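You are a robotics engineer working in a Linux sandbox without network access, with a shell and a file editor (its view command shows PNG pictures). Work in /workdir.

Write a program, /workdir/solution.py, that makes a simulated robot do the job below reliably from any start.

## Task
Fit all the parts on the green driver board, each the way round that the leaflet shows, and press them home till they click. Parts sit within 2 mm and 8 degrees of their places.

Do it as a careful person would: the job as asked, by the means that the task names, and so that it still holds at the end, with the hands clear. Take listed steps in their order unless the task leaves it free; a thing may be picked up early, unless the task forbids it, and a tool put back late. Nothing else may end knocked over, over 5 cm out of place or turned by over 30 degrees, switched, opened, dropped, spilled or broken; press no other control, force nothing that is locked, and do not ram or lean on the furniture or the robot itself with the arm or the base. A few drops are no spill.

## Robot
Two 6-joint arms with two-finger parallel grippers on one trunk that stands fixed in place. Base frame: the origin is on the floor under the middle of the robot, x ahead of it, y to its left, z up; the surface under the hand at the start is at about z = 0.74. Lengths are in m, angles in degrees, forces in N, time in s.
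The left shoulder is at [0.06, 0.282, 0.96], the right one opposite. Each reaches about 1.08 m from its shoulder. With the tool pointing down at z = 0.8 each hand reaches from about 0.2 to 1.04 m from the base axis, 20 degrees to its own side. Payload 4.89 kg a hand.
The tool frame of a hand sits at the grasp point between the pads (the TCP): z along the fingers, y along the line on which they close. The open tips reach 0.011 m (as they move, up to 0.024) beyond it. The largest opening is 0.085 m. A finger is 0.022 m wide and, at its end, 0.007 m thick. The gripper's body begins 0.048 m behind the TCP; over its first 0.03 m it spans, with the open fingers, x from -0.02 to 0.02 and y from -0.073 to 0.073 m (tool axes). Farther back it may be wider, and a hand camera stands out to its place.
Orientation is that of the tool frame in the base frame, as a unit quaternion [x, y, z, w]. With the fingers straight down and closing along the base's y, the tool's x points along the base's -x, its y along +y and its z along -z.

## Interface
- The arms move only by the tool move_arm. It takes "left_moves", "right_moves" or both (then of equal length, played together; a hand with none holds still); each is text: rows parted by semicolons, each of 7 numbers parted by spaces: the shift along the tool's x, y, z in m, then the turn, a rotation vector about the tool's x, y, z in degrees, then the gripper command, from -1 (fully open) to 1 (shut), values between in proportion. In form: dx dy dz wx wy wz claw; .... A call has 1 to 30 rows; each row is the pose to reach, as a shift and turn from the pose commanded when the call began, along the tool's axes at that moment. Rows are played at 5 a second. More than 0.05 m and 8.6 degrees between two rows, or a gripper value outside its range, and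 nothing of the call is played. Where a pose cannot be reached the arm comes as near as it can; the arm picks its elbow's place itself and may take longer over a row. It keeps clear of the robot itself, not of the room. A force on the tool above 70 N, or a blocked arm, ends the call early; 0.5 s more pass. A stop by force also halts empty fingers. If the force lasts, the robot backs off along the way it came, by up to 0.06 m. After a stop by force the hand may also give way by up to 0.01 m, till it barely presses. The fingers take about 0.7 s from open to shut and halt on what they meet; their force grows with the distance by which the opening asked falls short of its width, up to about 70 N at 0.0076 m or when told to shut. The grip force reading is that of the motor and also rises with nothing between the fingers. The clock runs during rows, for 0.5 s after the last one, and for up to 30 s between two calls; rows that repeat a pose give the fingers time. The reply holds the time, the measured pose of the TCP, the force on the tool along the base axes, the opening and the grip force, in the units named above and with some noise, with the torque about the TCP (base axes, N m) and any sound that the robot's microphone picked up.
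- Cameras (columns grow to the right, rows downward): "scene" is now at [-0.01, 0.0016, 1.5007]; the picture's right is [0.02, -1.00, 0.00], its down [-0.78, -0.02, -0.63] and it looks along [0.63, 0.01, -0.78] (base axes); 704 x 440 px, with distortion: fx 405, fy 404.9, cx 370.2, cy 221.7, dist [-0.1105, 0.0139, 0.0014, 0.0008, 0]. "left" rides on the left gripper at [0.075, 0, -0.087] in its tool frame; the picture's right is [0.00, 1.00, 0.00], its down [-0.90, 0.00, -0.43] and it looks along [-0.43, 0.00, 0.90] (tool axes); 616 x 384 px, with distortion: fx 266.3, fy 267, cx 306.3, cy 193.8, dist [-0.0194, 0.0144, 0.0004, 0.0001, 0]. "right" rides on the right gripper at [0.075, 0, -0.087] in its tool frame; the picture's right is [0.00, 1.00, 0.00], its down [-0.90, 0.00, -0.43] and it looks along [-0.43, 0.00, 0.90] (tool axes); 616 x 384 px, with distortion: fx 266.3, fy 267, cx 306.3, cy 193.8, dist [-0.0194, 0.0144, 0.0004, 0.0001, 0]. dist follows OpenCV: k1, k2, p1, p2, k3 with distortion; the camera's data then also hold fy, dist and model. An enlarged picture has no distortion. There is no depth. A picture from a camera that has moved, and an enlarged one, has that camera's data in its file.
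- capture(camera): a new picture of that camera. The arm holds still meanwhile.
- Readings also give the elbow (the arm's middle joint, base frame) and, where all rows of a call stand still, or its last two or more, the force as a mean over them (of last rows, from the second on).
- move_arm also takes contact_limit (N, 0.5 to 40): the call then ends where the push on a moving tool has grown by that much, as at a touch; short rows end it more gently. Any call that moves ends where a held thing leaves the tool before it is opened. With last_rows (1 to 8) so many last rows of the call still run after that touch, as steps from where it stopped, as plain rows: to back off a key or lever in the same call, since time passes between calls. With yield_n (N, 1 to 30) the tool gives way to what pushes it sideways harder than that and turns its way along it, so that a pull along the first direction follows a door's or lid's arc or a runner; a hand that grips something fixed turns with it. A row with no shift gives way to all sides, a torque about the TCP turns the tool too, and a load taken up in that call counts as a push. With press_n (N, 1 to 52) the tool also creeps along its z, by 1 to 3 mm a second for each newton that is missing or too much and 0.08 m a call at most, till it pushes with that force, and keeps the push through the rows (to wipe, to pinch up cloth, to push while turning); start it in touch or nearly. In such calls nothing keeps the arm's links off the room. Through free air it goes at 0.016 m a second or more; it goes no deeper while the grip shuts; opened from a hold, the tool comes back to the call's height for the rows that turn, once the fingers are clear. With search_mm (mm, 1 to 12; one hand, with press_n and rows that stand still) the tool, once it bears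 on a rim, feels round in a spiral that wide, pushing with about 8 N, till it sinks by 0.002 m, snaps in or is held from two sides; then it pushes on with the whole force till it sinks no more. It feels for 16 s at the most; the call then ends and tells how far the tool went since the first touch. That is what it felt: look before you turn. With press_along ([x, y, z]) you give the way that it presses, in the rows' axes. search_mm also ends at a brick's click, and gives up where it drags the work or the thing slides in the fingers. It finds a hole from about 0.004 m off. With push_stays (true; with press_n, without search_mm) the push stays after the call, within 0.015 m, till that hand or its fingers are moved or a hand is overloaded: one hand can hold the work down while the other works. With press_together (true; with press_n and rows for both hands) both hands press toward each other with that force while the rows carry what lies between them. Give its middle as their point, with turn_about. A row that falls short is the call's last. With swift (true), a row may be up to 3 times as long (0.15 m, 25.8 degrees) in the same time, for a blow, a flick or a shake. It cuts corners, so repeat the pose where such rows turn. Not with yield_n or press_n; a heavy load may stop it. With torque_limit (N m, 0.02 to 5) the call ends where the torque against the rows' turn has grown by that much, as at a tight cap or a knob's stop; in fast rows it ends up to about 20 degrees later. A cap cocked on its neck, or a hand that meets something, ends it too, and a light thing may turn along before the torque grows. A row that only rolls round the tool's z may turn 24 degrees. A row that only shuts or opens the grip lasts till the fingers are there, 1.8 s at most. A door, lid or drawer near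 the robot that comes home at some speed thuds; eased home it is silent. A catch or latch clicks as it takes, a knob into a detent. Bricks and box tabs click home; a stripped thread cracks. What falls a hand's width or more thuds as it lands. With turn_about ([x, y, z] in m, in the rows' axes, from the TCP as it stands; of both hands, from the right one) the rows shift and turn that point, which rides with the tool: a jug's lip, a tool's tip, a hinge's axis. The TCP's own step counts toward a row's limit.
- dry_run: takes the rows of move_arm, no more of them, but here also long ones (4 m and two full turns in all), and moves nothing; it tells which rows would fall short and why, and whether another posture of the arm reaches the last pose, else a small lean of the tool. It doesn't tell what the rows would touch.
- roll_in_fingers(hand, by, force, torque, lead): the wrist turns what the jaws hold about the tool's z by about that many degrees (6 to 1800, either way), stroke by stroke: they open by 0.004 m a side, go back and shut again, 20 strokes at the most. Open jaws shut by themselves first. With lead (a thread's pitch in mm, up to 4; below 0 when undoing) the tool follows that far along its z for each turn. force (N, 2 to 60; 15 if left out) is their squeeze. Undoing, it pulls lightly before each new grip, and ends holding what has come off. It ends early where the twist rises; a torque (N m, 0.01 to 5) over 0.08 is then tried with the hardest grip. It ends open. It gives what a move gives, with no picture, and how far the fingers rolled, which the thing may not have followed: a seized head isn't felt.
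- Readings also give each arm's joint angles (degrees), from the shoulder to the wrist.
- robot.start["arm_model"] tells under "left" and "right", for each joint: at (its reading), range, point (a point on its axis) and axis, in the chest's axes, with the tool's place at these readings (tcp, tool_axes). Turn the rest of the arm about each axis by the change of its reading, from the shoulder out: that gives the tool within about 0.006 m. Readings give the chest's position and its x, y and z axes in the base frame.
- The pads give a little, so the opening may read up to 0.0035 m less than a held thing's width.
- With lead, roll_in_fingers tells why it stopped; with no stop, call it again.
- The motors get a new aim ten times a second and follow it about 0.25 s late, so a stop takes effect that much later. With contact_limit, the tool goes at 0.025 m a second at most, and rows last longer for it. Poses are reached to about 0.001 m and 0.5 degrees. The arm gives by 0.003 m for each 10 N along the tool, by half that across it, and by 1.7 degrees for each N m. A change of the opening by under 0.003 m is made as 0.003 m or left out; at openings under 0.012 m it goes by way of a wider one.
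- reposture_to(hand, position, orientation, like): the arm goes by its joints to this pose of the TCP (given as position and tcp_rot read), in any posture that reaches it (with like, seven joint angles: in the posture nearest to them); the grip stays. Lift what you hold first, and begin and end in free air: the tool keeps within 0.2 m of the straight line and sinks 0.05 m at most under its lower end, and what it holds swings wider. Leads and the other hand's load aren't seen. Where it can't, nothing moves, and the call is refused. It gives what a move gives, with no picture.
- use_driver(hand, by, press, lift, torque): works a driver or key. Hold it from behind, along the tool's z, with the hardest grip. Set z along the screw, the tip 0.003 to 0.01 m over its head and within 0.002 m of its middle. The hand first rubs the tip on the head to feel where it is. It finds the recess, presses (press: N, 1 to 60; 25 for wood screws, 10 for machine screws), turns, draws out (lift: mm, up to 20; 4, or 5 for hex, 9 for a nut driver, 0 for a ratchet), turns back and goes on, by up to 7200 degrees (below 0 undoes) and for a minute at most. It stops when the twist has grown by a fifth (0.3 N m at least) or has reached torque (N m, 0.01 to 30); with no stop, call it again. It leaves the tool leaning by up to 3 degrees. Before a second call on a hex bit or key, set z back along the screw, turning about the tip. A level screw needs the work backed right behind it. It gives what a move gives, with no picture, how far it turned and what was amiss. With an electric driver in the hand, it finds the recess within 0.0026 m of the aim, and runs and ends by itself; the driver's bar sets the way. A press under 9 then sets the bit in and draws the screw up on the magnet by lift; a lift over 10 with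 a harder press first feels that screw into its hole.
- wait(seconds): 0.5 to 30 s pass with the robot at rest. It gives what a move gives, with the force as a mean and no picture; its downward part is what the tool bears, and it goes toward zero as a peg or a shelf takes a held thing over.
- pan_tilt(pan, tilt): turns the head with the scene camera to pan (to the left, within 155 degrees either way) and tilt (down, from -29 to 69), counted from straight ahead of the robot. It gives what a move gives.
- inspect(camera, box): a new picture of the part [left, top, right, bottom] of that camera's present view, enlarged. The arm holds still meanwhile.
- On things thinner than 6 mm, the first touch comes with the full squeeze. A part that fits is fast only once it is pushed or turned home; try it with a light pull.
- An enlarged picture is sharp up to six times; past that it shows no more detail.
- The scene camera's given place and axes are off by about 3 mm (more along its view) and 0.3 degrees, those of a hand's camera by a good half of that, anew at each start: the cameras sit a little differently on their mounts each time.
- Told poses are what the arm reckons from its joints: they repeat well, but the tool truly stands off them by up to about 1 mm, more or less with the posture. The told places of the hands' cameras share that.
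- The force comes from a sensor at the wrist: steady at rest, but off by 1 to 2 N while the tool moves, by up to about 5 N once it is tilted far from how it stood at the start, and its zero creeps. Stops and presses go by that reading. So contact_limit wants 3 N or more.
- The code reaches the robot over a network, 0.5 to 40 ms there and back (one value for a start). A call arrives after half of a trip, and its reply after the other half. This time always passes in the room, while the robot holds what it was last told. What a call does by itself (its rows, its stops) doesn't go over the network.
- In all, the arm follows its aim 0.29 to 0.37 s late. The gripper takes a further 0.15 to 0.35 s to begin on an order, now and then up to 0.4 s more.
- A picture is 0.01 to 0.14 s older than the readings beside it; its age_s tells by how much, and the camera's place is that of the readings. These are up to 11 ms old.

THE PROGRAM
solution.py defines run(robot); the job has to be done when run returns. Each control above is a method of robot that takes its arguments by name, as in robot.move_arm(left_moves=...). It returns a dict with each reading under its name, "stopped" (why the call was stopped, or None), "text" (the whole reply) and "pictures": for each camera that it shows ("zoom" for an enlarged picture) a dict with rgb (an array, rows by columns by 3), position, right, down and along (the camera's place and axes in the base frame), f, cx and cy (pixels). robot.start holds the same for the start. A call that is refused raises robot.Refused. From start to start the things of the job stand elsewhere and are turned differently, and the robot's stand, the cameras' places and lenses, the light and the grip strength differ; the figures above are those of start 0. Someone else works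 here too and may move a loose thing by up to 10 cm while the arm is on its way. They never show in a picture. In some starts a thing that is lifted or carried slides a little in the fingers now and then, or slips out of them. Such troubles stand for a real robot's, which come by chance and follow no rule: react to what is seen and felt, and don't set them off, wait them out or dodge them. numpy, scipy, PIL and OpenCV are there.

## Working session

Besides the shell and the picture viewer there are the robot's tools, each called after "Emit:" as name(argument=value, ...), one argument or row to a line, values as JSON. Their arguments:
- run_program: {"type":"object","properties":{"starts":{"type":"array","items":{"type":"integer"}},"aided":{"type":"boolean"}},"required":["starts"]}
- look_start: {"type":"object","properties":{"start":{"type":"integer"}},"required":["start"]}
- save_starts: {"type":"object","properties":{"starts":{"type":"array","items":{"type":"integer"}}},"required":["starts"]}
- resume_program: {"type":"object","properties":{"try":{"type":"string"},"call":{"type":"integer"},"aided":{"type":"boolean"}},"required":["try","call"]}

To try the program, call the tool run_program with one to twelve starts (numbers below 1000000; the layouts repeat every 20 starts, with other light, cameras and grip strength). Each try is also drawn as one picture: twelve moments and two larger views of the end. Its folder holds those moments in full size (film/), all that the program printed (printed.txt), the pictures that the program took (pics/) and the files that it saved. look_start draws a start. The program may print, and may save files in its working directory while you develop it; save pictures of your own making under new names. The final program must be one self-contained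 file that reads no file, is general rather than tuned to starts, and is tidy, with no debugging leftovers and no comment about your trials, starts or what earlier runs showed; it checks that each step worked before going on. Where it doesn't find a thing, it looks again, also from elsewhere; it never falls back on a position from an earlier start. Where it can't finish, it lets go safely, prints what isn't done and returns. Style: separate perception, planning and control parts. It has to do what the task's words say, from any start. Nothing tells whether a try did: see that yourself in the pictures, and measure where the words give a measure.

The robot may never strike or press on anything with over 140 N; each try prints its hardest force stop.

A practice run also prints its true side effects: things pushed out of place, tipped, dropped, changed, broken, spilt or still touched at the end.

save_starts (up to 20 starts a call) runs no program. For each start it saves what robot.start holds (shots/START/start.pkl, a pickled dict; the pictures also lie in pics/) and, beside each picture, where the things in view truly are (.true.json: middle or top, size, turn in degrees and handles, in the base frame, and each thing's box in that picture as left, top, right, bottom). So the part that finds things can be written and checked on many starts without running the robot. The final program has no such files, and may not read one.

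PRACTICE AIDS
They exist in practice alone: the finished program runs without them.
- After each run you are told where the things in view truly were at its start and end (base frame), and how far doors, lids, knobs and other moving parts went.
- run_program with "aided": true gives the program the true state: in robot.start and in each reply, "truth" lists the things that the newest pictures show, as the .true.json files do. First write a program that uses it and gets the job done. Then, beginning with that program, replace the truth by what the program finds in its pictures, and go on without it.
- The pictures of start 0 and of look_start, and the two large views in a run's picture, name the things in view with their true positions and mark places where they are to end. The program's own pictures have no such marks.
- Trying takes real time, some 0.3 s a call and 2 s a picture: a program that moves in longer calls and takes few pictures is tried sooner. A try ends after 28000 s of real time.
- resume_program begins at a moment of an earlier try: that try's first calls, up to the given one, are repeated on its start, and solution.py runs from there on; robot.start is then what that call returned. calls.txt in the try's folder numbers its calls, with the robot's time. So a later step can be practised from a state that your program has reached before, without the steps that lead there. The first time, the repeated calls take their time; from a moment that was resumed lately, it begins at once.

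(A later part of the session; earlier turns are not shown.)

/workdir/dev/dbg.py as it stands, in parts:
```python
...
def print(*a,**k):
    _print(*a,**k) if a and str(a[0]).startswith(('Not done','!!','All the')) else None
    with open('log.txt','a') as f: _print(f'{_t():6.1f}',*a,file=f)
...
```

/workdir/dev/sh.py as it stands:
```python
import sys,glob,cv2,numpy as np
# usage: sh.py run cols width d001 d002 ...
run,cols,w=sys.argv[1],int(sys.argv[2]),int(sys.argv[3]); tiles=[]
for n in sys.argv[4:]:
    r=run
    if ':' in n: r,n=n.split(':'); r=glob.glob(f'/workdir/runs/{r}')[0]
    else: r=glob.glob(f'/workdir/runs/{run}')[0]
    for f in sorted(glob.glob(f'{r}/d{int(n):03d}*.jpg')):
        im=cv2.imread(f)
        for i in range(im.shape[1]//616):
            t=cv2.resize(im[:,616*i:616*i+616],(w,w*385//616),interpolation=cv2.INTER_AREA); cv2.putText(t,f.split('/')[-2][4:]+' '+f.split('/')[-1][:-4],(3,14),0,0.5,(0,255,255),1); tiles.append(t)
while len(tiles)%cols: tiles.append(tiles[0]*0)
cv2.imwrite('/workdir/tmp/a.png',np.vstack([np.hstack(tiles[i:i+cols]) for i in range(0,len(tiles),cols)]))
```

View /workdir/tmp/a.png

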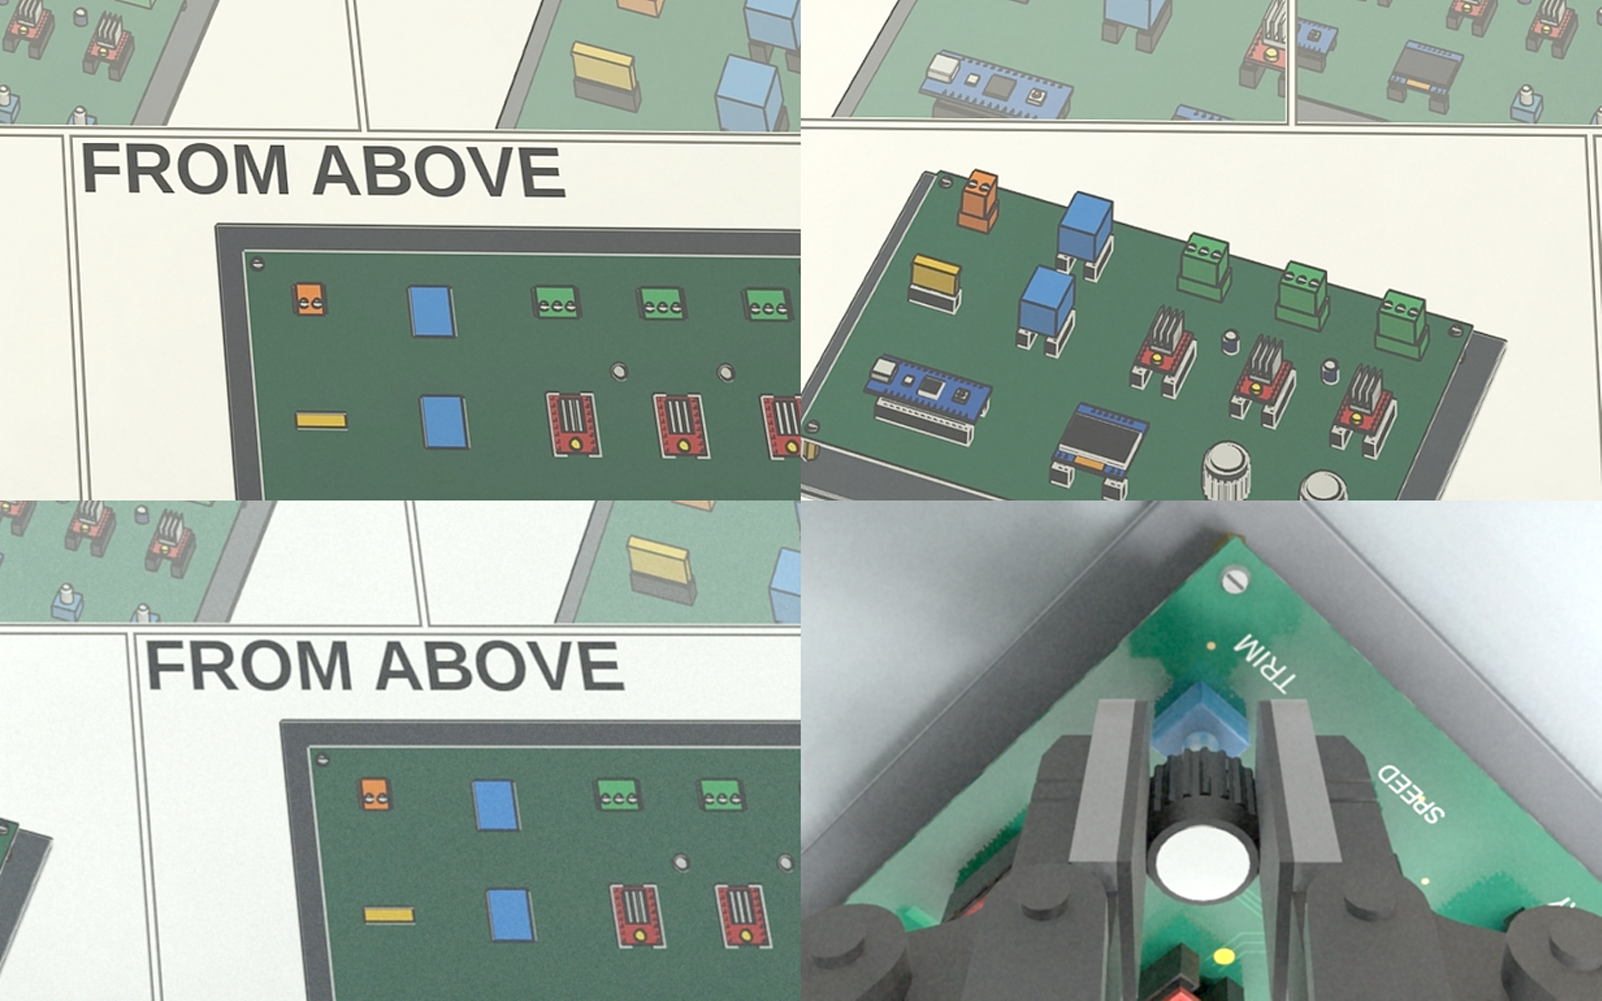

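```bash
cd /workdir; cat > dev/ins.py <<'EOF'
import sys,re,glob
for d in sorted(glob.glob('/workdir/runs/%03d_start*'%int(sys.argv[1]))):
    if len(sys.argv)>2 and d.split('start')[1] not in sys.argv[2:]: continue
    out=[]; cur=''; last=None; t0=0
    for l in open(d+'/log.txt'):
        m=re.match(r' *([\d.]+) (.*)',l)
        if not m: continue
        t=float(m[1]); s=m[2]
        vs=[[float(x) for x in v.split(',')] for v in re.findall(r'\[([-\d., e]+)\]',s)]
        if s.startswith('  b '): last=vs; continue
        if s.startswith('  heard'):
            cur+='!' if 'snap' in s else '<%s>'%s[8:]
            if last: cur+='%.0f'%last[1][2]
            last=None; continue
        if last and '!' not in cur[-4:]: cur+='~%.1f'%last[0][2]
        last=None
        if s.startswith('PLAN'): cur+=' '+('None' if 'None' in s else ('S' if "'seat'" in s else 'L' if 'LOOSE' in s else 't'))
        elif s.startswith('  confirm None'): cur+='(moved)'
        elif s.startswith('  STOP'): cur+='(slip)' if 'left the tool' in s else '(70N)' if 'limit' in s else '(spiral)' if 'sank' in s else '(%s)'%s[30:70]
        elif s.startswith('  PUT'): cur+='(put)'
        elif s.startswith('  PUSH'): cur+='(push)'
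        elif s.startswith('  press_home'): cur+='(ph%s)'%s[13]
        elif s.startswith('things'): cur+='(sv)'
        elif s.startswith('== FIT'):
            out.append('%s@%d:%s%s'%(s[7:11],t,cur,'' if 'True' in s else ' FAIL')); cur=''
    print(d.split('/')[-1],' | '.join(out),cur)
EOF
python dev/ins.py 16
```

```text
016_start21 cont@510:(sv) t t(slip)(sv) t t t t t S(moved)(sv) t S~0.8~3.9(sv)(phF)~3.9(sv)(phF) S!33 | driv@608: t t S!10 | driv@673: t S!40 | driv@735: t S!30 | disp@781: S!13 | rela@853: t S~4.2(spiral)!30 | rela@939: t t S!52 | fuse@992: S~0.9!15(phT) | gree@1060: t S!10 | gree@1126: t S!31 | gree@1179: t S!30(70N)~-0.3 | oran@1242: t S!10 | knob@1281: S!24 | knob@1320: S!7 
016_start26 cont@103:(sv) S!25 | driv@206: t S!32 | driv@283: t S!21 | driv@343: t S!22 | disp@386: S!53 | rela@491: t t S~4.9(spiral)!27 | rela@624: t t(slip)(sv) t S!39 | fuse@698: t S~1.0!31(phT) | gree@750: t S!11 | gree@803: t S!30(70N)~0.3 | gree@895: t t S!10 | oran@966: t S!19 | knob@1003: S!25 | knob@1035: S!14 
016_start29 cont@97:(sv) S!30 | driv@223: t(slip)(sv) t t S!31 | driv@392: t t S(slip)(sv) t t S!40 | driv@455: t S!40 | disp@494: S!30 | rela@563: t S!24 | rela@652: L t S!47 | fuse@719: t S!31 | gree@774: t S!13 | gree@823: t S!22 | gree@898: t t S!11 | oran@988: t t S!11 | knob@1024: S!24 | knob@1054: S!16 
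016_start31 cont@96:(sv) S!23 | driv@208: t(moved)(sv) t S!23 | driv@308: L t S!33 | driv@376: t S!31 | disp@417: S!49(70N)~1.4 | rela@473: t S!30 | rela@561: t t S!39 | fuse@620: L(push) S!19 | gree@712: L t S!23 | gree@799: t t S!11 | gree@851: t S!11 | oran@935: t t S!11 | knob@970: S!16 | knob@1006: S!18 
016_start34 cont@100:(sv) S!29 | driv@195: t t S!20 | driv@337: S(slip)(sv) t t S!11 | driv@411: t S!31 | disp@454: S!32 | rela@602: t t S~-1.6~6.8(sv)(phF) S!37 | rela@692: t t S!45 | fuse@745: S~2.0!23(phT) | gree@808: t S!22 | gree@860: t S!14 | gree@942: t t S!22 | oran@1029: t t S!20 | knob@1058: S!23 | knob@1097: S!14 
016_start36 cont@96:(sv) S!29 | driv@174: t S!12 | driv@244: t S!32 | driv@335: t t S!39 | disp@389: t S!19 | rela@456: t S~1.9!13(phT) | rela@510: t S!38 | fuse@556: S~1.6!22(phT) | gree@615: t S!15 | gree@703: t t S!13 | gree@800: t t S!30 | oran@870: t S!10 | knob@906: S!14 | knob@934: S!5 
```

```bash
cd /workdir; python dev/lg.py 16_21 95 384 | cut -c1-420; echo; python dev/lg.py 16_34 510 541| cut -c1-900
```

```text
 |ih ([0.13,0.01,0],[0,0,0]) 0.8 d009 |lower [-0.21,-0.38,4.1] [-1.2,0.1,-0.1] touch |op 24.2 24.1
105 rec controller q 0.66 at [0.6,-157,14.5] off [-0.1,-0.5,-0.7] up [-0.09,-0.01,-1] d010 2.7
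105 PLAN controller CONTROLLER (left,table,w,18,,1,1,cam,0,up,[-0.09,-0.01,-1],to,[511,105,761],c0.17) 4.4 |cf ([0.37,0.08,0],[0,0,0]),0.87) d011 |lower [-0.4,0.42,0.53] [-0.5,0.2,1] |op 0 18.2 |STOP left the held thing left the tool; the commanded pose is now the measured one |travel failed left [512,105,802] ([0.03,-0.13,-0.56],[0.3,0,-0.1]) [20.6,25.3,0,115,140.7,89.6,-159.6]
140 things 14 G202,2 R272,-2 D167,-156 R184,74 B-220,74 D84,-169 B-28,-241 R153,121 G98,103 B-125,114 O-188,126 G230,126 Y-259,121 B-4,-152 d012
145 strays [] d013
150 rec controller q 0.7 at [0.8,-151.4,12.4] off [1.1,-4.5,-4.6] up [-0.16,-0.01,-0.99] d014 4.5
150 PLAN controller CONTROLLER (left,table,w,18,,1,1,cam,0,up,[-0.16,-0.01,-0.99],to,[510,105,762],c0.26) 2.1 |cf ([-0.21,0.37,0],[0,0,-0.3]),0.89) d015 |lower [0.49,0.01,0.77] [0,0.4,-0.3] touch |op 0 18.2 |ih ([0.13,0.01,0],[0,0,0]) 0.7 d016 |lower [-0.09,0.48,3.66] [-1.3,-0.1,-0.2] touch |op 24.2 24.1
180 rec controller q 0.74 at [-0.4,-146,14.4] off [-0.1,0,-0.4] up [-0.08,-0.02,-1] d017 2.6
180 PLAN controller CONTROLLER (left,table,w,18,,1,1,cam,0,up,[-0.08,-0.02,-1],to,[511,105,761],c0.09) 2.1 |cf ([-0.04,0.11,0],[0,0,-0.1]),0.9) d018 |lower [0.11,-0.22,0.85] [-0.8,0,-0.5] |op 0 18.2 |ih ([-0.05,0.01,0],[0,0,0]) 0.66 d019 |lower [0.59,0.12,3.74] [-0.7,-0.3,1.1] touch |op 24.2 24.8
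209 rec controller q 0.69 at [-0.1,-145.8,15.2] off [-0.1,0.2,0.4] up [-0.09,-0.02,-1] d020 2.6
209 PLAN controller CONTROLLER (left,table,w,18,,1,1,cam,0,up,[-0.09,-0.02,-1],to,[511,105,761],c0.09) 2.1 |cf ([0.14,-0.3,0],[0,0,0]),0.85) d021 |lower [0.11,0.4,0.54] [-1,0.1,0.7] touch |op 0 18.2 |ih ([0.05,0.01,0],[0,0,0]) 0.67 d022 |lower [-0.27,0.07,3.81] [-0.3,-0.7,0.2] touch |op 24.2 24.8
239 rec controller q 0.7 at [-0.4,-147.2,14.8] off [-0.7,0.3,0] up [-0.09,-0.03,-1] d023 2.6
239 PLAN controller CONTROLLER (left,table,w,18,,1,1,cam,0,up,[-0.09,-0.03,-1],to,[511,105,761],c0.09) 2.2 |cf ([0.21,-0.2,0],[0,0,0]),0.84) d024 |lower [0.06,-0.49,0.49] [-1.1,-0.1,0.1] touch |op 0 18.2 |ih ([0.25,0.01,0],[0,0,0]) 0.71 d025 |lower [0.83,-0.38,3.61] [-0.5,0.1,-0.2] touch |op 24.2 24.8
268 rec controller q 0.66 at [0.1,-145.9,15.5] off [-0.4,0.4,0.6] up [-0.08,0,-1] d026 2.6
268 PLAN controller CONTROLLER (left,table,w,18,,50,65,cam,-0.8,up,[0.94,0,0.34],to,[445,253,760],c5.02) 5.7 |cf ([1.12,0.15,0],[0,0,0]),0.85) d027 |lower [0.1,-0.28,1.08] [-0.2,-0.9,0.3] touch |op 0 18.2 |ih ([-0.24,0,0],[0,0,0]) 0.42 d028 |lower [-0.05,0.19,3.83] [-1.8,-2.8,0] touch |op 24.2 24.1
308 rec controller q 0.74 at [-163,-215.3,7] off [-0.2,10,0.2] up [0,0,1] d029 2.7
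308 PLAN controller CONTROLLER (left,seat,w,18,,0,0,cam,0,up,[0,0,1],to,[618,171,772],c0.48) 0.2 |cf None d030
332 things 14 B-210,-288 G202,3 R272,-2 D167,-156 R184,75 B-221,74 D81,-169 B-29,-241 B-125,114 R153,121 G98,103 O-189,126 G230,126 Y-259,121 d031
337 strays [] d032
344 rec controller q 0.78 at [-211.8,-289.7,6.1] off [-1.7,1.8,-2.9] up [0,0,1] d033 4.8
344 PLAN controller CONTROLLER (left,table,w,45,,15,15,cam,0.3,up,[0,0,1],to,[395,317,740],c0.48) 0.7 |cf ([-0.49,-0.08,0],[0,0,0]),0.85) d034 |lower [0.43,-0.21,0.14] [-2.1,-0.4,0.2] |op 0 44.9 |ih ([-0.38,0.01,0],[0,0,0]) 0.7 d035 |lower [-0.03,0.21,4] [-1.5,-0.6,0.1] touch |op 50.9 50.8
367 PLAN controller CONTROLLER (left,seat,w,18,,0,0,cam,0,up,[0,0,1],to,[618,171,772],c3.49) 0.2 |cf ([0.17,0.15,0],[0,0,-0.2]),0.72) d036 |lower [0.42,-0.35,0.21] [-0.3,-0.3,0.2] |op 0 18.2

 |op 24.9 24.8
511 PLAN relay RELAYS,far (left,seat,w,15.6,,0,0,cam,0,up,[0,0,1],to,[658,94,772],c0.45) 0.2 |cf ([0.95,1.85,0],[0,0,0.1]),0.88) d052 |lower [-0.4,-0.59,-0.22] [-0.2,-0.3,-0.2] |op 0 15.6 |ih ([-0.76,0,2.99],[0,15.4,0]) 0.49 d053 |board ([0.57,0.54,0],[0,0,0]) 0.73 d054 |lower [-0.21,-0.49,1.31] [0.1,0.9,3.1] |b [-0.3,-0.5,1.3] [-2,1,8] |b [-0.3,-0.5,1.2] [-7,1,18] |b [-0.5,-0.6,1.1] [-7,4,25] |b [-0.9,-0.6,0.9] [-6,5,35] |b [-1.1,-0.5,0.8] [-8,3,41] |b [-1.3,-0.5,0.4] [-6,3,47] |b [-1.7,-0.5,-1.4] [-8,1,50] |b [-1.7,-0.4,-1.4] [-4,1,53] |b [-1.8,-0.2,-1.7] [10,-4,22] |b [-1.7,-0.2,-1.7] [10,-2,12] |b [-1.7,-0.2,-1.6] [4,1,11] |op 21.6 21.3
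```

```bash
cd /workdir; cat src/f_planning.py
```

```text
# ======================================================================================
# Planning
# ======================================================================================

class Chain:
    """An arm's geometry: a turret, two links in an upright plane and an offset wrist."""

    def __init__(self, start, side):
        model = start["arm_model"][side]
        points = np.array(model["point"]) * 1000 + np.array(start["chest position"]) * 1000
        axes = np.array(model["axis"])
        tcp = np.array(model["tcp"]) * 1000 + np.array(start["chest position"]) * 1000

        def across(a, b):
            return np.linalg.norm(np.cross(points[b] - points[a], axes[1]))

        self.base = points[0]
        self.outward = np.sign(self.base[1])
        self.upper_arm, self.forearm = across(1, 3), across(3, 4)
        self.offset = (points[6] - points[0]) @ axes[1]
        self.tool_length = (points[5] - tcp) @ -np.array(model["tool_axes"][2])
        self.wrist_link = abs((points[6] - points[5]) @ axes[5])
        self.roll_limit = model["range"][6][1] - 6

    def wrist(self, places, directions):
        """For tools at places, pointing in directions: the wrist, the plane's normal and the wrist link's way."""
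        wrist = places - self.tool_length * directions
        flat = wrist[..., :2] - self.base[:2]
        distance = np.maximum(np.linalg.norm(flat, axis=-1), abs(self.offset) + 1)
        heading = np.arctan2(flat[..., 1], flat[..., 0]) - np.arcsin(self.offset / distance)
        normal = np.stack([-np.sin(heading), np.cos(heading), 0 * heading], axis=-1)
        link = np.cross(directions, normal)
        return wrist, normal, link / np.linalg.norm(link, axis=-1, keepdims=True)

    def roll(self, poses):
        _, _, link = self.wrist(poses[..., :3, 3], poses[..., :3, 2])
        return np.degrees(np.arctan2((poses[..., :3, 1] * link).sum(-1), -(poses[..., :3, 0] * link).sum(-1)))

    def tool(self, place, direction, roll):
        _, _, link = self.wrist(place, direction)
        return frame(-link, np.cross(link, direction), direction, place) @ turn(Z, roll)

    def survey(self, poses):
        """For each tool pose: how much reach is left (negative if out of bounds), and the wrist's joints."""
        wrist, normal, link = self.wrist(poses[:, :3, 3], poses[:, :3, 2])
        joint = wrist - self.wrist_link * link
        forearm_end = joint - self.offset * normal
        stretch = np.linalg.norm(forearm_end - self.base, axis=1)
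        spare = np.minimum(self.upper_arm + self.forearm - 8 - stretch, stretch - 230)
        allowed = (np.abs(self.roll(poses)) < self.roll_limit) & (np.abs((poses[:, :3, 2] * normal).sum(1)) < 0.93)
        allowed &= (np.minimum(wrist[:, 1] * self.outward, poses[:, 1, 3] * self.outward) > -280) & (wrist[:, 0] > 260)
        return np.where(allowed, spare, -1), np.stack([wrist, joint, forearm_end], axis=1)


def surface_points(solid, spacing):
    low, high = solid.bounds
    grid = np.array(np.meshgrid(*[np.linspace(a, b, int(np.ceil((b - a) / spacing)) + 1) for a, b in zip(low, high)]))
    grid = grid.reshape(3, -1).T
    return grid[(np.isclose(grid, low) | np.isclose(grid, high)).any(1)]


TIGHT, SNUG, ROOMY, WIDE, ARM = range(5)
SIDE_MARGINS = (1.2, 3.5, 6, 12, 62)
TOP_MARGINS = np.array([0.4, 0.4, 2, 3, 62])


@cache
def hand_points(gap):
    """Points on the hand, and for each the margin that it needs."""
    pads, plates, links = np.array(finger_solids(gap)).reshape(3, 2)
    groups = ((pads, 3, TIGHT), (plates, 5, SNUG), (links, 8, ROOMY), (HAND_SOLIDS, 16, WIDE))
    points = [(surface_points(solid, spacing), margin) for solids, spacing, margin in groups for solid in solids]
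    return np.vstack([p for p, _ in points]), np.hstack([np.full(len(p), margin) for p, margin in points])


class Terrain:
    """Height maps of all that stands on the table, each widened by a margin."""
    CORNER, SIZE = np.array([0, -900]), np.array([1400, 1800])

    def __init__(self, mat, board, fitted, things):
        self.mat, self.board, self.table = mat, board, mat[2, 3]
        outlines = [apply(board, solid.corners) for solid in board_shape(fitted, [BASE_PLATE]).solids]
        outlines += [apply(mat, solid.corners) for solid in (MAT, *STANDS, *KEEP_OUT)]
        for thing in things:
            if thing.posed:
                outlines += [apply(thing.pose, solid.corners) for solid in thing.kind.solids]
            else:
                outlines.append(np.vstack([thing.outline + (x, y, 15) for x in (-3, 3) for y in (-3, 3)]))
        self.maps = np.full((len(SIDE_MARGINS), *self.SIZE), self.table, np.float32)
        for points in sorted(outlines, key=lambda points: points[:, 2].max()):
            hull = cv2.convexHull(np.round((points[:, :2] - self.CORNER)[:, ::-1] * 8).astype(np.int32))
            for heights, margin in zip(self.maps, SIDE_MARGINS):
                cv2.fillConvexPoly(heights, hull, points[:, 2].max(), shift=3)
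                cv2.polylines(heights, [hull], True, points[:, 2].max(), round(2 * margin - 0.5), shift=3)

    def height(self, points, margins):
        cells = np.clip(np.rint(points[..., :2] - self.CORNER).astype(np.int32), 0, self.SIZE - 1)
        return self.maps[margins, cells[..., 0], cells[..., 1]]

    def room(self, points, margins):
        """For each set of points, the least height that any has to spare."""
        return (points[..., 2] - self.height(points, margins) - TOP_MARGINS[margins]).min(-1)


def placed(poses, points):
    """The points as each of the poses puts them."""
    return points @ poses[:, :3, :3].transpose(0, 2, 1) + poses[:, None, :3, 3]


def pose_costs(chain, terrain, poses, gap):
    """What speaks against each tool pose; infinite where it is out of reach or touches something."""
    spare, joints = chain.survey(poses)
    costs = np.where((spare > 0) & (terrain.room(joints, ARM) > 0), ramp(spare, 40, 0), np.inf)
    live = np.flatnonzero(costs < np.inf)
    points, margins = hand_points(round(gap))
    for first in range(0, len(live), 200):
        chosen = live[first:first + 200]
        world = placed(poses[chosen], points)
        fingers, body = margins <= SNUG, margins > SNUG
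        room = terrain.room(world[:, body], margins[body])
        touches = (terrain.room(world[:, fingers], margins[fingers]) < 0) | (room < 0)
        cramped = terrain.room(world[:, fingers], margins[fingers] + 1) < -1.7
        costs[chosen] += np.where(touches, np.inf, 0.6 * cramped + 0.6 * ramp(room, 15, 0))
    return costs


FINGER_PLAY = 6   # how much wider than a part the fingers open for it
PROUD = 2         # the fingers need room at a seat only till the part is this near home
LEAST_BITE = 3    # the pads ride over a face that they overlap by less


def overlap(a, b, axes):
    """For each set of points in a, how far it has to move along any of the axes to be clear of the points b."""
    a, b = a @ axes.T, b @ axes.T
    return np.minimum(a.max(1) - b.min(0), b.max(0) - a.min(1)).min(1)


@dataclass
class Grips:
    """Tool poses, in a part's frame, that close on it at one width, with their costs."""
    width: float
    poses: np.ndarray
    costs: np.ndarray
    exact: bool = True  # the pads meet flat faces, so that the part keeps its pose in them


@cache
def grips_of(kind):
    """All grips on a kind's holds."""
    grips = []
    pad = np.array([(x, 0, z) for x in (-11, 11) for z in (-38, 0)])
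    offsets = np.array([(x, 0, z) for x in range(-10, 11, 2) for z in np.append(np.arange(0.5, 7, 0.5), range(7, 17))])
    for hold in kind.holds:
        height = hold.top - hold.bottom
        face = np.array([(x * hold.half_length, 0, z * height / 2) for x in np.linspace(-1, 1, 9) for z in np.linspace(-1, 1, 7)])
        area = 2 * hold.half_length * height
        tip = tip_reach(hold.width)
        centre = shift(*hold.middle, hold.bottom + height / 2) @ turn(Z, hold.heading) @ frame(Y, X, -Z)
        poses, costs = [], []
        for lean in range(-175, 181, 5):
            swing = turn(Y, lean)
            points = apply(inverse(swing), 0.87 * face) - offsets[:, None]
            touching = np.hypot(np.maximum(np.abs(points[..., 0]) - 7, 0), np.maximum(points[..., 2] + 4, 0)) < 4
            cover = touching.mean(1) * area / min(area, 120)
            lever = np.linalg.norm(touching @ face, axis=1) / np.maximum(touching.sum(1), 1)
            bite = overlap(apply(swing, pad + offsets[:, None]), face, np.array([X, Z, swing[:3, 0], swing[:3, 2]]))
            tools = centre @ swing @ np.array([shift(offset - tip * Z) for offset in offsets])
            keep = (cover > 0.25) & (bite > LEAST_BITE) & (placed(tools, pad + tip * Z)[..., 2].min(1) > hold.lowest)
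            cost = 3 * ramp(cover, 1, 0) ** 2 + 2 * ramp(bite, 6, 2) ** 2 + 0.09 * lever
            cost += 0.03 * np.abs(offsets[:, 0]) + 0.02 * offsets[:, 2] + (hold.cost or 0.3 * (hold is not kind.holds[0]))
            poses += [tools[keep], tools[keep] @ turn(Z, 180)]
            costs += [cost[keep]] * 2
        grips.append(Grips(hold.width, np.vstack(poses), np.hstack(costs)))
    return grips


def pinches_of(kind, pose):
    """Grips from above that close on a lying part at any heading.  They only serve to move it into the open."""
    points = apply(pose, kind.shape.points)
    low, high = points[:, 2].min(), points[:, 2].max()
    pinches = []
    for heading in range(0, 180, 15):
        level = shift(apply(pose, kind.shape.middle)[:2], 0) @ turn(Z, heading)
        span = apply(inverse(level), points)[:, 1]
        width = np.ptp(span) + 1
        top = min(points[np.abs(span - end) < 1, 2].max() for end in (span.min(), span.max()))
        tools, costs = [], []
        for height, along, lean in itertools.product(np.arange(low + 0.6, top - LEAST_BITE), (-5, 0, 5), (-25, 0, 25)):
            lowest = level @ shift(along, span.min() + width / 2, height) @ turn(Y, 180 + lean)
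            tools += [lowest @ shift(7 * np.sign(lean), 0, -tip_reach(width) - 4 * np.sin(np.radians(abs(lean))))
                      @ turn(Z, flip) for flip in (0, 180)]
            costs += [2 * ramp(top - height, 7, 2) ** 2 + ramp(height, low, high) + abs(along) / 10 + width / 20] * 2
        if tools:
            pinches.append(Grips(width, inverse(pose) @ np.array(tools), np.array(costs), exact=False))
    return pinches


@cache
def tip_points(gap):
    """A few points on the fingertips, for a first sifting of grips."""
    tip = tip_reach(gap)
    return np.array([(x, side * (gap / 2 + y), tip - z) for side in (-1, 1) for y in (0, 6.6)
                     for x, z in ((-11, 0), (-4, 0), (4, 0), (11, 0), (-11, 7), (11, 7), (-11, 14), (11, 14))])


def lean_of(tools):
    return np.degrees(np.arccos(np.clip(-tools[..., 2, 2], -1, 1)))


def tips_clear(terrain, tools, width):
    """Which tool poses are not too flat and have room for the fingertips, open or shut."""
    clear = lean_of(tools) < 66
    for gap in (round(width), round(width) + FINGER_PLAY):
        clear[clear] = terrain.room(placed(tools[clear], tip_points(gap)), TIGHT) > 0
    return clear


@dataclass
class Move:
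    """Take a part with one arm, or push it if the width is 0, and bring it to a target pose."""
    side: str
    width: float
    exact: bool
    grip: np.ndarray
    target: np.ndarray
    cost: float
    seats: bool = False


def best_move(chains, terrain, pose, all_grips, goals, shunned, max_lean=66):
    """The cheapest way to bring a part to one of the goals, or None.  Grips like the shunned moves' cost more.

    Each goal is (cost, target poses); its targets differ only in ways that leave the fingertips
    the same room, so the first of them stands for all in sifting the grips.
    """
    best = None
    for grips in all_grips:
        gap = grips.width + FINGER_PLAY
        takeable = tips_clear(terrain, pose @ grips.poses, grips.width)
        poses, grip_costs = grips.poses[takeable], grips.costs[takeable].copy()
        for move in shunned:
            grip_costs += 0.5 * (move.width == grips.width) + (np.abs(poses - move.grip)[:, :3, :3].max((1, 2)) < 0.2)
        for goal_cost, targets in (goal for goal in goals if len(goal[1])):
            tools = targets[0] @ poses
            chosen = np.flatnonzero(tips_clear(terrain, tools, grips.width) & (lean_of(tools) <= max_lean))
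            costs = goal_cost + grip_costs[chosen] + sum((lean_of(end @ poses[chosen]) / 70) ** 2 for end in (pose, targets[0]))
            _, ways = np.unique(np.round(poses[chosen, :3, :3].reshape(-1, 9), 2), axis=0, return_inverse=True)
            few = [i for way in np.unique(ways) for i in sorted(np.flatnonzero(ways == way), key=costs.__getitem__)[:4]]
            chosen, costs = poses[chosen[few]], costs[few]
            for side, chain in chains.items():
                totals = costs + pose_costs(chain, terrain, pose @ chosen, gap)
                totals += 0.4 * ramp(-chain.outward * pose[1, 3], -100, 300)
                for i in np.argsort(totals)[:16]:
                    if totals[i] >= (best.cost if best else np.inf):
                        break
                    tools = targets @ chosen[i]
                    effort = np.linalg.norm(targets[:, :2, 3] - pose[:2, 3], axis=1) / 1000
                    effort += np.abs(chain.roll(tools) - chain.roll(pose @ chosen[i])) / 1000
                    ends = totals[i] + effort + pose_costs(chain, terrain, tools, gap)
                    if ends.min() < (best.cost if best else np.inf):
                        best = Move(side, grips.width, grips.exact, chosen[i], targets[ends.argmin()], ends.min())
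    return best


def free_places(terrain, rows=(-215, -265), height=0):
    """Places with nothing near them and room for a hand; unless told otherwise, on the bare table before the mat."""
    places = apply(terrain.mat, [(x, y, height) for y in rows for x in range(-280, 281, 70)])
    places = places[places[:, 0] > 370]
    rings = np.array([(r * np.cos(a), r * np.sin(a), 0) for r in (0, 0.53, 1) for a in np.arange(12) * np.pi / 6])
    near, round_about = (terrain.height(places[:, None] + radius * rings, WIDE).max(1) for radius in (38, 100))
    return places[(near < terrain.table + height + 1) & (round_about < terrain.table + 70)]


def rests(kind, up, places, headings=range(0, 360, 30)):
    """Poses in which a part rests on each of the places with one of its directions up."""
    attitudes = [turn(Z, heading) @ align(up, Z) for heading in headings]
    lowest = kind.shape.undersides(attitudes[0])[:, 2].min()
    return np.reshape([shift(place[:2] - apply(attitude, kind.shape.middle)[:2], place[2] - lowest) @ attitude
                       for place in places for attitude in attitudes], (-1, 4, 4))


def side_ups(kind):
    """The directions that can be up while a part lies on a side."""
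    ups = [apply(same, unit(side)) for side in kind.sides for same in kind.symmetries[:1 if kind is KNOB else None]]
    return np.unique(np.round(ups, 3), axis=0)


def at_rest(kind, pose):
    """The pose in which a part that is let go comes to stand, or to lie on its back or a side."""
    up = min([Z, unit(kind.back), *side_ups(kind)], key=lambda up: angle_between(up, pose[2, :3]))
    points = kind.shape.undersides(pose)
    low = points[:, 2].min()
    flat = about(points[points[:, 2] < low + 0.5].mean(0), align(pose[:3, :3] @ up, Z)) @ pose
    return shift(0, 0, low - kind.shape.undersides(flat)[:, 2].min()) @ flat


def overhanging_rests(kind, up, side, terrain):
    """Poses in which a part lies on the mat with one of its sides out over the front edge."""
    half = abs((kind.shape.high - kind.shape.middle) @ side)
    places = free_places(terrain, [MAT.bounds[0, 1] + max(half - 9, 0.35 * half, 3.5)], MAT_TOP)
    (x, y, _), (to_x, to_y) = apply(align(up, Z), side), -terrain.mat[:2, 1]
    return rests(kind, up, places, [np.degrees(np.arctan2(to_y, to_x) - np.arctan2(y, x))])


def pushes_of(chains, terrain, kind, pose):
    """Moves that slide a lying part a little way with the shut fingers, the cheapest first."""
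    points = kind.shape.undersides(pose)
    middle = np.append(apply(pose, kind.shape.middle)[:2], points[:, 2].min())
    moves = []
    for heading in range(0, 360, 30):
        ahead = shift(middle) @ turn(Z, heading)
        rear = apply(inverse(ahead), points)[:, 0].min()
        tools = np.array([ahead @ shift(rear - 14, 0, 0.6 + 11 * np.sin(np.radians(abs(lean)))) @ turn(Z, roll)
                          @ turn(Y, 180 + lean) @ shift(0, 0, -tip_reach(0))
                          for roll in range(0, 360, 90) for lean in (-30, -15, 0, 15, 30)])
        grips = [Grips(0, inverse(pose) @ tools, np.zeros(len(tools)), exact=False)]
        for distance in (40, 70, 140, 240):
            way = np.array([shift(step * ahead[:3, 0]) @ pose for step in range(10, distance + 1, 5)])
            if terrain.room(placed(way, kind.shape.corners), TIGHT).min() > -2.5:
                moves.append(best_move(chains, terrain, pose, grips, [(distance / 100, way[-1:])], ()))
    return sorted(filter(None, moves), key=lambda move: move.cost)


def plan_move(chains, terrain, kind, pose, seat, shunned):
    """The next move that brings a part nearer to its seat, or None.

    A part goes straight to its seat if it can.  Else it is stood up on the table, or laid on a side from
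    which it can be stood up; a part on its back may go to the mat's edge first, for a deeper grip.
    Failing all that, it is lifted or pushed into the open.
    """
    places, up, grips = free_places(terrain), pose[2, :3], grips_of(kind)
    ways_round = kind.symmetries[::3 if kind is KNOB else 1]
    seated = [(0, (terrain.board @ shift(PROUD * Z) @ seat.pose @ same)[None]) for same in ways_round]
    standing = [(min(abs(lean) / 12, 1), rests(kind, apply(turn(Y, lean), Z), places)) for lean in kind.spare_lean]
    lying = [(fall / 30, rests(kind, apply(turn(np.cross(Z, side), fall), side), places))
             for side in side_ups(kind) for fall in kind.spare_fall]

    def via(start, all_grips, goals, shun, goes_on):
        """The cheapest move to a goal from which the part can go on."""
        for _ in range(12):
            move = best_move(chains, terrain, start, all_grips, goals, shun)
            if move is None or goes_on(at_rest(kind, move.target)):
                return move
            goals = [(cost, poses[np.abs(poses - move.target)[:, :3, :3].max((1, 2)) > 0.1]) for cost, poses in goals]
        return None

    def to_seat(start, shun=()):
        move = best_move(chains, terrain, start, grips, seated, shun, 2 if kind.spare_lean else 55)
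        return move and replace(move, seats=True)

    def advance(start, shun=()):
        return to_seat(start, shun) or via(start, grips, standing, shun, to_seat)

    def onward(start, shun=()):
        return advance(start, shun) or via(start, grips, lying, shun, advance)

    def cost_from(start):
        move = onward(start)
        return move.cost if move else np.inf

    def lift_out(start, shun=()):
        any_grips, in_the_open = grips + pinches_of(kind, start), [(0, rests(kind, start[2, :3], places))]
        return via(start, any_grips, in_the_open, shun, onward) or best_move(
            chains, terrain, start, any_grips, in_the_open, shun)

    def push_out():
        pushes = pushes_of(chains, terrain, kind, pose)
        useful = (push for push in pushes if onward(push.target) or lift_out(push.target))
        return next(useful, pushes[len(shunned) % len(pushes)] if pushes else None)

    move = onward(pose, shunned)
    if up[2] < -0.8 and (move is None or move.cost > 4):
        overhanging = [(0, overhanging_rests(kind, up, side, terrain)) for side in (X, -X, Y, -Y)]
        to_beat = cost_from(pose) - 0.4
        move = via(pose, grips, overhanging, shunned, lambda start: cost_from(start) < to_beat) or move
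    return move or lift_out(pose, shunned) or push_out()


def plan_put_down(chains, terrain, kind, move, tool, held):
    """A move that puts a held part on the table as it is, or None."""
    pose = tool @ held
    grips = [Grips(move.width, inverse(held)[None], np.zeros(1), exact=False)]
    goals = [(0, rests(kind, pose[2, :3], free_places(terrain)))]
    return best_move({move.side: chains[move.side]}, terrain, pose, grips, goals, ())


def plan_press(chains, terrain, seat, side):
    """An arm, that side's if it can, and the pose of its shut fingertips on a part that is home; or None."""
    crown = terrain.board @ seat.pose @ shift(seat.kind.crown)
    tools = np.array([crown @ turn(Z, heading) @ frame(-X, Y, -Z) @ shift(0, 0, -tip_reach(0)) for heading in range(0, 360, 90)])
    options = [(cost + abs(chain.roll(tool)) / 500 + 2 * (name != side), name, tool) for name, chain in chains.items()
               for cost, tool in zip(pose_costs(chain, terrain, shift(0.7 * Z) @ tools, 0), tools)]
    cost, side, tool = min(options, key=lambda option: option[0])
    return (side, tool) if cost < np.inf else None


def sits_in(board, seat, pose):
    """Whether a part is in the mouth of its socket, so that a push from above should take it home."""
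    offset = inverse(board @ seat.pose) @ pose
    askew = min(np.linalg.norm(turn_between(same, offset)) for same in seat.kind.symmetries)
    return np.linalg.norm(offset[:2, 3]) < 2.5 and offset[2, 3] < seat.kind.entry + 1.5 and askew < 12


def way_out(tool):
    """The steepest direction in which the pads slide along what they are round."""
    return unit(Z - tool[2, 1] * tool[:3, 1])


PART_HEIGHT = 29  # a part that has been put down unseen stands no higher over the table
VIEWING_GAP = 50


def straight(start, end, step=45, swing=8):
    """Poses along the straight way between two poses."""
    count = max(np.linalg.norm(end[:3, 3] - start[:3, 3]) / step, np.linalg.norm(turn_between(start, end)) / swing)
    count = max(1, int(np.ceil(count)))
    return [blend(start, end, (i + 1) / count) for i in range(count)]


def route(chain, terrain, start, end, gap, load=None):
    """Poses that lead from one tool pose to another, as low as the terrain allows."""
    shares = np.linspace(0, 1, 61)[:, None]
    places = start[:3, 3] + shares * (end[:3, 3] - start[:3, 3])
    directions = start[:3, 2] + shares * (end[:3, 2] - start[:3, 2])
    rolls = chain.roll(start) + shares[:, 0] * (chain.roll(end) - chain.roll(start))
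    poses = np.array([chain.tool(place, unit(way), roll) for place, way, roll in zip(places, directions, rolls)])
    points, _ = hand_points(round(gap))
    points = points[::3] if load is None else np.vstack([points[::3], load])
    world = placed(poses, points)
    room = np.min([terrain.room(world, WIDE), terrain.room(chain.survey(poses)[1], ARM),
                   world[..., 2].min(1) - terrain.table - PART_HEIGHT], axis=0)
    needed = poses[:, 2, 3] + 6 - room
    poses[:, 2, 3] = np.maximum(poses[:, 2, 3], needed.max())
    rows = straight(start, poses[0]) if poses[0, 2, 3] > start[2, 3] + 1 else []
    rows += rows[-1:]
    last = poses[0]
    for pose, following in zip(poses[1:], poses[2:]):
        if np.linalg.norm(following[:3, 3] - last[:3, 3]) > 46 or np.linalg.norm(turn_between(last, following)) > 8.3:
            rows += straight(last, pose, 48, 8.4)
            last = pose
    rows += straight(last, poses[-1], 48, 8.4)
    if poses[-1, 2, 3] > end[2, 3] + 1:
        rows += [poses[-1]] + straight(poses[-1], end)
    return rows + [end]


def viewpoints(chains, mounts, terrain, point):
    """An arm and two tool poses, a quarter turn apart, from which its camera has a clear view of a point."""
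    options = []
    for side, chain in chains.items():
        for height in (75, 110, 160):
            tools = np.array([shift(point + height * Z) @ turn(Z, heading) @ frame(-X, Y, -Z) @ shift(10, 0, 0)
                              for heading in range(0, 360, 15)])
            cameras = (tools @ mounts[side])[:, :3, 3]
            sight = point + 4 * Z + (cameras - point)[:, None] * np.linspace(0.1, 0.9, 20)[:, None]
            costs = pose_costs(chain, terrain, tools, VIEWING_GAP) + 2 * (terrain.room(sight, ROOMY) < 0)
            rolls = chain.roll(tools)
            costs += np.abs(rolls) / 400 + height / 100 + 0.4 * ramp(-chain.outward * point[1], -100, 300)
            options += [(costs[i] + costs[i - 6], side, tools[i], tools[i - 6]) for i in range(24)
                        if abs(rolls[i] - rolls[i - 6]) < 180]
    cost, side, *tools = min(options, key=lambda option: option[0])
    return (side, tools) if cost < np.inf else None
```

```bash
cd /workdir; cat src/e_scene.py; python dev/sh.py 016_start34 2 800 52 53 54 57
```

```text
# ======================================================================================
# Perception: the camera, the board and the parts
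# ======================================================================================

GOOD_FIT = 0.3


@dataclass(eq=False)
class Thing:
    """A loose thing.  Its kind is known once it has been looked at closely, its pose till it is disturbed."""
    colour: int
    outline: np.ndarray
    kind: Kind = None
    pose: np.ndarray = None

    def become(self, kind, pose):
        self.colour, self.outline, self.kind, self.pose = kind.colour, apply(pose, kind.shape.points), kind, pose
        return self

    @classmethod
    def part(cls, kind, pose):
        return cls(None, None).become(kind, pose)

    @property
    def posed(self):
        return self.pose is not None

    @property
    def middle(self):
        if self.posed:
            return apply(self.pose, self.kind.shape.middle)
        return (self.outline.min(0) + self.outline.max(0)) / 2

    @property
    def length(self):
        return np.linalg.norm(self.outline[:, None, :2] - self.outline[None, :, :2], axis=2).max()

    def distance(self, other):
        return np.linalg.norm((self.middle - other.middle)[:2])


def edge_support(shape, pose, views, tolerance):
    """The share of a shape's outline that has an edge within about that many mm."""
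    shares = []
    for view in views:
        centre = apply(pose, shape.middle)
        layer = view.at_grain(0.2, centre)
        edges = find_edges(shape, pose, layer, 4, fine=True)
        if edges is not None:
            misses = edges.offsets * layer.grain(centre) / tolerance
            shares.append(np.exp(-misses ** 2) * ramp(edges.strengths, 0.03, 0.15))
    return float(np.hstack(shares).mean()) if shares else 0.0


def find_camera_fix(views, tool):
    """From pictures of the open fingers: (how well they fit, the camera's true pose in its told one)."""
    pads, camera = Shape(pad_solids(85.1)), views[0].camera
    fits = []
    for start in itertools.product((-1.5, 1.5), (-1.5, 1.5), (-3, 0, 3)):
        pose = fit_pose(pads, tool @ shift(start), views, ((0.7, 6, 3), (0.35, 5, 2), (0.12, 5, 3)),
                        (3, 3, 3, 0.1, 0.1, 0.1), pivot=camera[:3, 3])
        fits.append((edge_support(pads, pose, views, 0.25), pose))
    support, pose = max(fits, key=lambda fit: fit[0])
    return support, inverse(camera) @ tool @ inverse(pose) @ camera


def calibrate(fix, tool, finger_views, board, board_views):
    """From a first fix and pictures of the fingers and of the board from all round: (camera's fix, board's pose)."""
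    bodies = [(Shape(pad_solids(85.1)), tool, finger_views, (1.5, 0.05, 0.4, 0.02, 0.02, 0.02)),
              (board_shape([]), board, board_views, (10, 10, 0.03, 0.02, 0.02, 3))]
    fix, (_, board) = fit_camera(bodies, fix, ((0.8, 7, 4), (0.4, 5, 3), (0.25, 4, 4)))
    return fix, board


def white_balance(view, board):
    """Gains that give the mat its usual colour in this picture."""
    points = apply(board, [(x, y, MAT_TOP) for x in range(-300, 300, 6) for y in range(-150, 150, 6)
                           if abs(x) > 135 or abs(y) > 95])
    pixels = view.project(points)
    pixels = pixels[view.shows(pixels)]
    if len(pixels) < 50:
        return np.ones(3, np.float32)
    grey = np.median(sample(view.rgb, pixels[None])[0], axis=0) + 1e-3
    return np.float32(grey[1] * np.array([0.94, 1, 1.02]) / grey)


def find_board(views, fitted=()):
    """The board's pose from wide pictures, or None."""
    shape = board_shape(fitted)
    guesses = []
    for view in views:
        green = cv2.morphologyEx(np.uint8((view.maps[GREEN] > 0.5) & view.seen), cv2.MORPH_CLOSE, np.ones((5, 5)))
        count, _, stats, centres = cv2.connectedComponentsWithStats(cv2.erode(green, np.ones((7, 7))))
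        guesses += [(stats[i, cv2.CC_STAT_AREA], view, centres[i]) for i in range(1, count)]
    attitudes = [turn(Z, heading) for heading in range(0, 360, 6)]
    for _, view, pixel in sorted(guesses, key=lambda guess: -guess[0])[:3]:
        guess = view.on_level(pixel, TABLE_HEIGHT + shape.middle[2])
        fits = []
        for _, pose in match_attitudes(shape, attitudes, [view], guess, 70, grain=2.5)[:4]:
            pose = fit_pose(shape, pose, views, ((2.5, 6, 5), (1.2, 5, 5)), (20, 20, 2, 0.1, 0.1, 10))
            fits.append((*rate_pose(shape, pose, [view]), pose))
        _, quality, pose = max(fits, key=lambda fit: fit[0])
        if quality > 0.42:
            return pose
    return None


def refine_board(board, fitted, view):
    """The board's pose as a closer picture shows it, and the quality of the fit."""
    shape = board_shape(fitted)
    centre = view.on_level(view.size / 2, board[2, 3] + SOCKET_TOP)
    pose = fit_pose(shape, board, [view], ((0.7, 6, 3), (0.35, 5, 2), (0.2, 4, 3)), (5, 5, 0.03, 0.02, 0.02, 1),
                    pivot=centre)
    return pose, edge_support(shape, pose, [view], 0.4)


def floor_at(mat, points, margin=1.5):
    """Height of the mat or the table under some points."""
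    on_mat = np.all(np.abs(apply(inverse(mat), points)[..., :2]) < MAT.bounds[1, :2] - margin, axis=-1)
    return mat[2, 3] + MAT_TOP * on_mat


def height_over_floor(kind, pose, mat, margin=1.5):
    points = kind.shape.undersides(pose)
    return (points[:, 2] - floor_at(mat, points, margin)).min()


def filled(mask, largest):
    """A mask with its holes up to that area filled."""
    _, labels, stats, _ = cv2.connectedComponentsWithStats(1 - mask, connectivity=4)
    return mask | np.uint8(stats[labels, cv2.CC_STAT_AREA] < largest)


def blobs_of(mask):
    """Each connected region of a mask, with the pixels of its hull."""
    count, labels = cv2.connectedComponents(mask)
    regions = [labels == label for label in range(1, count)]
    return [(region, cv2.convexHull(cv2.findNonZero(np.uint8(region)))[:, 0]) for region in regions]


# Where loose parts may lie: on and round the mat, and on the table before it.
GROUNDS = (block(PALE, -3, -95, 674, 530, 0, 0), block(PALE, 0, -290, 900, 230, 0, 0))


def find_things(views, mat, board):
    """Blobs of the parts' colours on the table and the mat."""
    found = []
    for view in views:
        grain = view.grain(view.on_level(view.size / 2, mat[2, 3]))
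        allowed = view.seen & view.mask([apply(mat, ground.corners) for ground in GROUNDS], 0)
        allowed &= ~view.mask([apply(board, np.vstack([BOARD_SOLIDS[0].corners, BASE_PLATE.corners]))], 2 / grain)
        stands = view.mask([apply(mat, stand.corners) for stand in STANDS], 5 / grain)
        value = view.rgb.max(2)
        surround = cv2.medianBlur(np.uint8(np.clip(value, 0, 255)), int(32 / grain) * 2 + 1)
        vivid = (view.maps[BLUE:YELLOW + 1].max(0) > 0.5) & (np.ptp(view.rgb, axis=2) > 0.13 * surround) & allowed
        dark = (value < 0.68 * surround) & allowed & ~stands
        mask = cv2.morphologyEx(np.uint8(vivid | dark), cv2.MORPH_CLOSE, round_kernel(4 / grain))
        mask = cv2.morphologyEx(filled(mask, 300 / grain ** 2), cv2.MORPH_OPEN, round_kernel(4 / grain))
        for inside, pixels in blobs_of(mask):
            areas = {colour: (inside & vivid & (view.maps[colour] > 0.5)).sum() * grain ** 2 for colour in HUES}
            colour = max(areas, key=lambda c: areas[c] * (8 if c == RED else 1))
            if areas[colour] < (6 if colour == RED else 40):
                colour = DARK
            level = 9 + floor_at(mat, view.on_level(pixels.mean(0), mat[2, 3] + 12))
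            thing = Thing(colour, np.array([view.on_level(pixel, level) for pixel in pixels]))
            cut = not (view.shows(pixels, 2).all() and view.seen[cv2.dilate(np.uint8(inside), None) > 0].all())
            area = cv2.contourArea(pixels) * grain ** 2
            deep = (inside & (value < 0.55 * surround)).sum() * grain ** 2
            if thing.length < 90 and area > 50 and (colour != DARK or (area > 85 and deep > 20 and thing.length < 40)):
                found.append((cut, view.ray(pixels.mean(0))[2], thing))
    things = []
    for cut, _, thing in sorted(found, key=lambda entry: entry[:2]):
        if all(thing.distance(other) > (24 if cut else 15) for other in things):
            things.append(thing)
    return things


def find_strays(view, board, colour):
    """Patches of a colour on and next to the board where it has none of its own, the largest first."""
    level = board[2, 3] + SOCKET_TOP
    grain = view.grain(view.on_level(view.size / 2, level))
    mask = (view.maps[colour] > 0.5) & ~view.expected[colour] & view.seen
    mask &= view.mask([apply(board, solid.corners) for solid in (BOARD_SOLIDS[0], BASE_PLATE)], 12 / grain)
    mask = cv2.morphologyEx(np.uint8(mask), cv2.MORPH_OPEN, round_kernel((1 if colour == RED else 2) / grain))
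    patches = [((inside & (mask > 0)).sum() * grain ** 2, pixels)
               for inside, pixels in blobs_of(cv2.morphologyEx(mask, cv2.MORPH_CLOSE, round_kernel(9 / grain)))]
    things = [Thing(colour, np.array([view.on_level(pixel, level) for pixel in pixels]))
              for area, pixels in sorted(patches, key=lambda patch: -patch[0]) if area > (8 if colour == RED else 35)]
    return [thing for thing in things if thing.length < 60]


def attitudes_of(kind, leaning):
    """Ways in which a part may lie, flat or else leaning on something, each at several headings."""
    if leaning:
        ups = [unit(up) for up in itertools.product((-1, 0, 1), repeat=3) if np.abs(up).sum() == 2]
    else:
        ups = [Z, -Z, *kind.sides, *[up for up in (X, -X, Y, -Y) if all(up @ side < 0.9 for side in kind.sides)]]
    attitudes = []
    for index, up in enumerate(ups):
        if all(angle_between(apply(same, up), other) > 20 for same in kind.symmetries for other in ups[:index]):
            span = 360 / kind.ways_round if abs(up[2]) == 1 else 360
            attitudes += [turn(Z, heading) @ align(up, Z) for heading in np.arange(0, span, 15)]
    return attitudes


def variants_of(kind, pose):
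    """A pose turned over in the ways that leave a part looking much the same."""
    turns = ((Z, 180), (X, 180), (Y, 180), (Z, 90), (Z, -90))
    return [pose @ about(kind.shape.middle, turn(axis, angle)) for axis, angle in turns]


def recognise(kinds, views, guess, mat):
    """Which of the kinds lies near a point, and how: (kind, pose, quality)."""
    fits = []

    def add_fits(kind, start):
        level = fit_pose(kind.shape, start, views, slack=(20, 20, 20, 0.1, 0.1, 40))
        for pose in (level, fit_pose(kind.shape, level, views, NEAR_FIT), fit_pose(kind.shape, start, views)):
            evidence, quality = rate_pose(kind.shape, pose, views)
            sunk = height_over_floor(kind, pose, mat, 5) < -3.5
            fits.append((evidence - 1000 * sunk, 0 if sunk else quality, kind, pose))

    def best_fit():
        return max(fits, key=lambda fit: fit[0])[1:]

    tried = {kind: [] for kind in kinds}
    for leaning, count in ((False, 3), (False, 6), (True, 5)):
        for kind in kinds:
            enough = len(tried[kind]) + count
            for _, pose in match_attitudes(kind.shape, attitudes_of(kind, leaning), views, guess, 14):
                if len(tried[kind]) < enough and all(np.linalg.norm(turn_between(pose, old)) > 20 for old in tried[kind]):
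                    tried[kind].append(pose)
                    add_fits(kind, pose)
        _, kind, best = best_fit()
        for pose in [best] + variants_of(kind, best):
            add_fits(kind, pose)
        if best_fit()[0] > 0.6:
            break
    quality, kind, pose = best_fit()
    if kind is KNOB and abs(pose[2, 2]) < 0.985:  # Any diameter of a knob will do for x: take the level one.
        across = pose[:3, :3].T @ np.cross(Z, pose[:3, 2])
        pose = pose @ turn(Z, np.degrees(np.arctan2(across[1], across[0])))
    return kind, pose, quality


def settled(kind, pose, mat):
    """A pose brought down or up onto the mat or the table if it is near them, and plumb if it is nearly so."""
    middle = apply(pose, kind.shape.middle)
    plumb = about(middle, align(pose[:3, 2], Z)) @ pose if angle_between(pose[:3, 2], Z) < 3 else pose
    room = height_over_floor(kind, plumb, mat)
    return shift(-room * Z) @ plumb if -4 < room < 2 else pose


def confirm(kind, pose, view):
    """A lying part's pose as one more picture shows it, or None if it is not there."""
    seen = fit_pose(kind.shape, pose, [view], ((0.5, 6, 3), *NEAR_FIT), (3, 3, 0.05, 0.2, 0.2, 4))
    moved = np.linalg.norm(apply(seen, kind.shape.middle) - apply(pose, kind.shape.middle))
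    return seen if moved < 4.5 and rate_pose(kind.shape, seen, [view])[1] > GOOD_FIT else None


def find_in_hand(kind, held, tool, view):
    """A held part's pose in the tool's frame and the quality of the fit.

    The pads fix three of its freedoms; that it has slid in the other three is believed only if it fits better.
    """
    def fit(start, slack, doubt):
        pose = fit_pose(kind.shape, tool @ start, [view], WIDE_FIT, slack, tool)
        quality = rate_pose(kind.shape, pose, [view])[1]
        return quality - doubt, inverse(tool) @ pose, quality

    free = (2, 0.05, 1, 0.1, 6, 0.2)
    fits = [fit(held, (2, 0.05, 0.05, 0.1, 0.2, 0.2), 0), fit(held, free, 0.05)]
    if max(quality for *_, quality in fits) < 0.4:
        middle = apply(held, kind.shape.middle)
        fits += [fit(shift(x, 0, z) @ about(middle, turn(Y, angle)) @ held, free, 0.1)
                 for x, z in ((-3, 0), (3, 0), (0, 3)) for angle in (-15, 0, 15)]
    return max(fits, key=lambda fit: fit[0])[1:]
```

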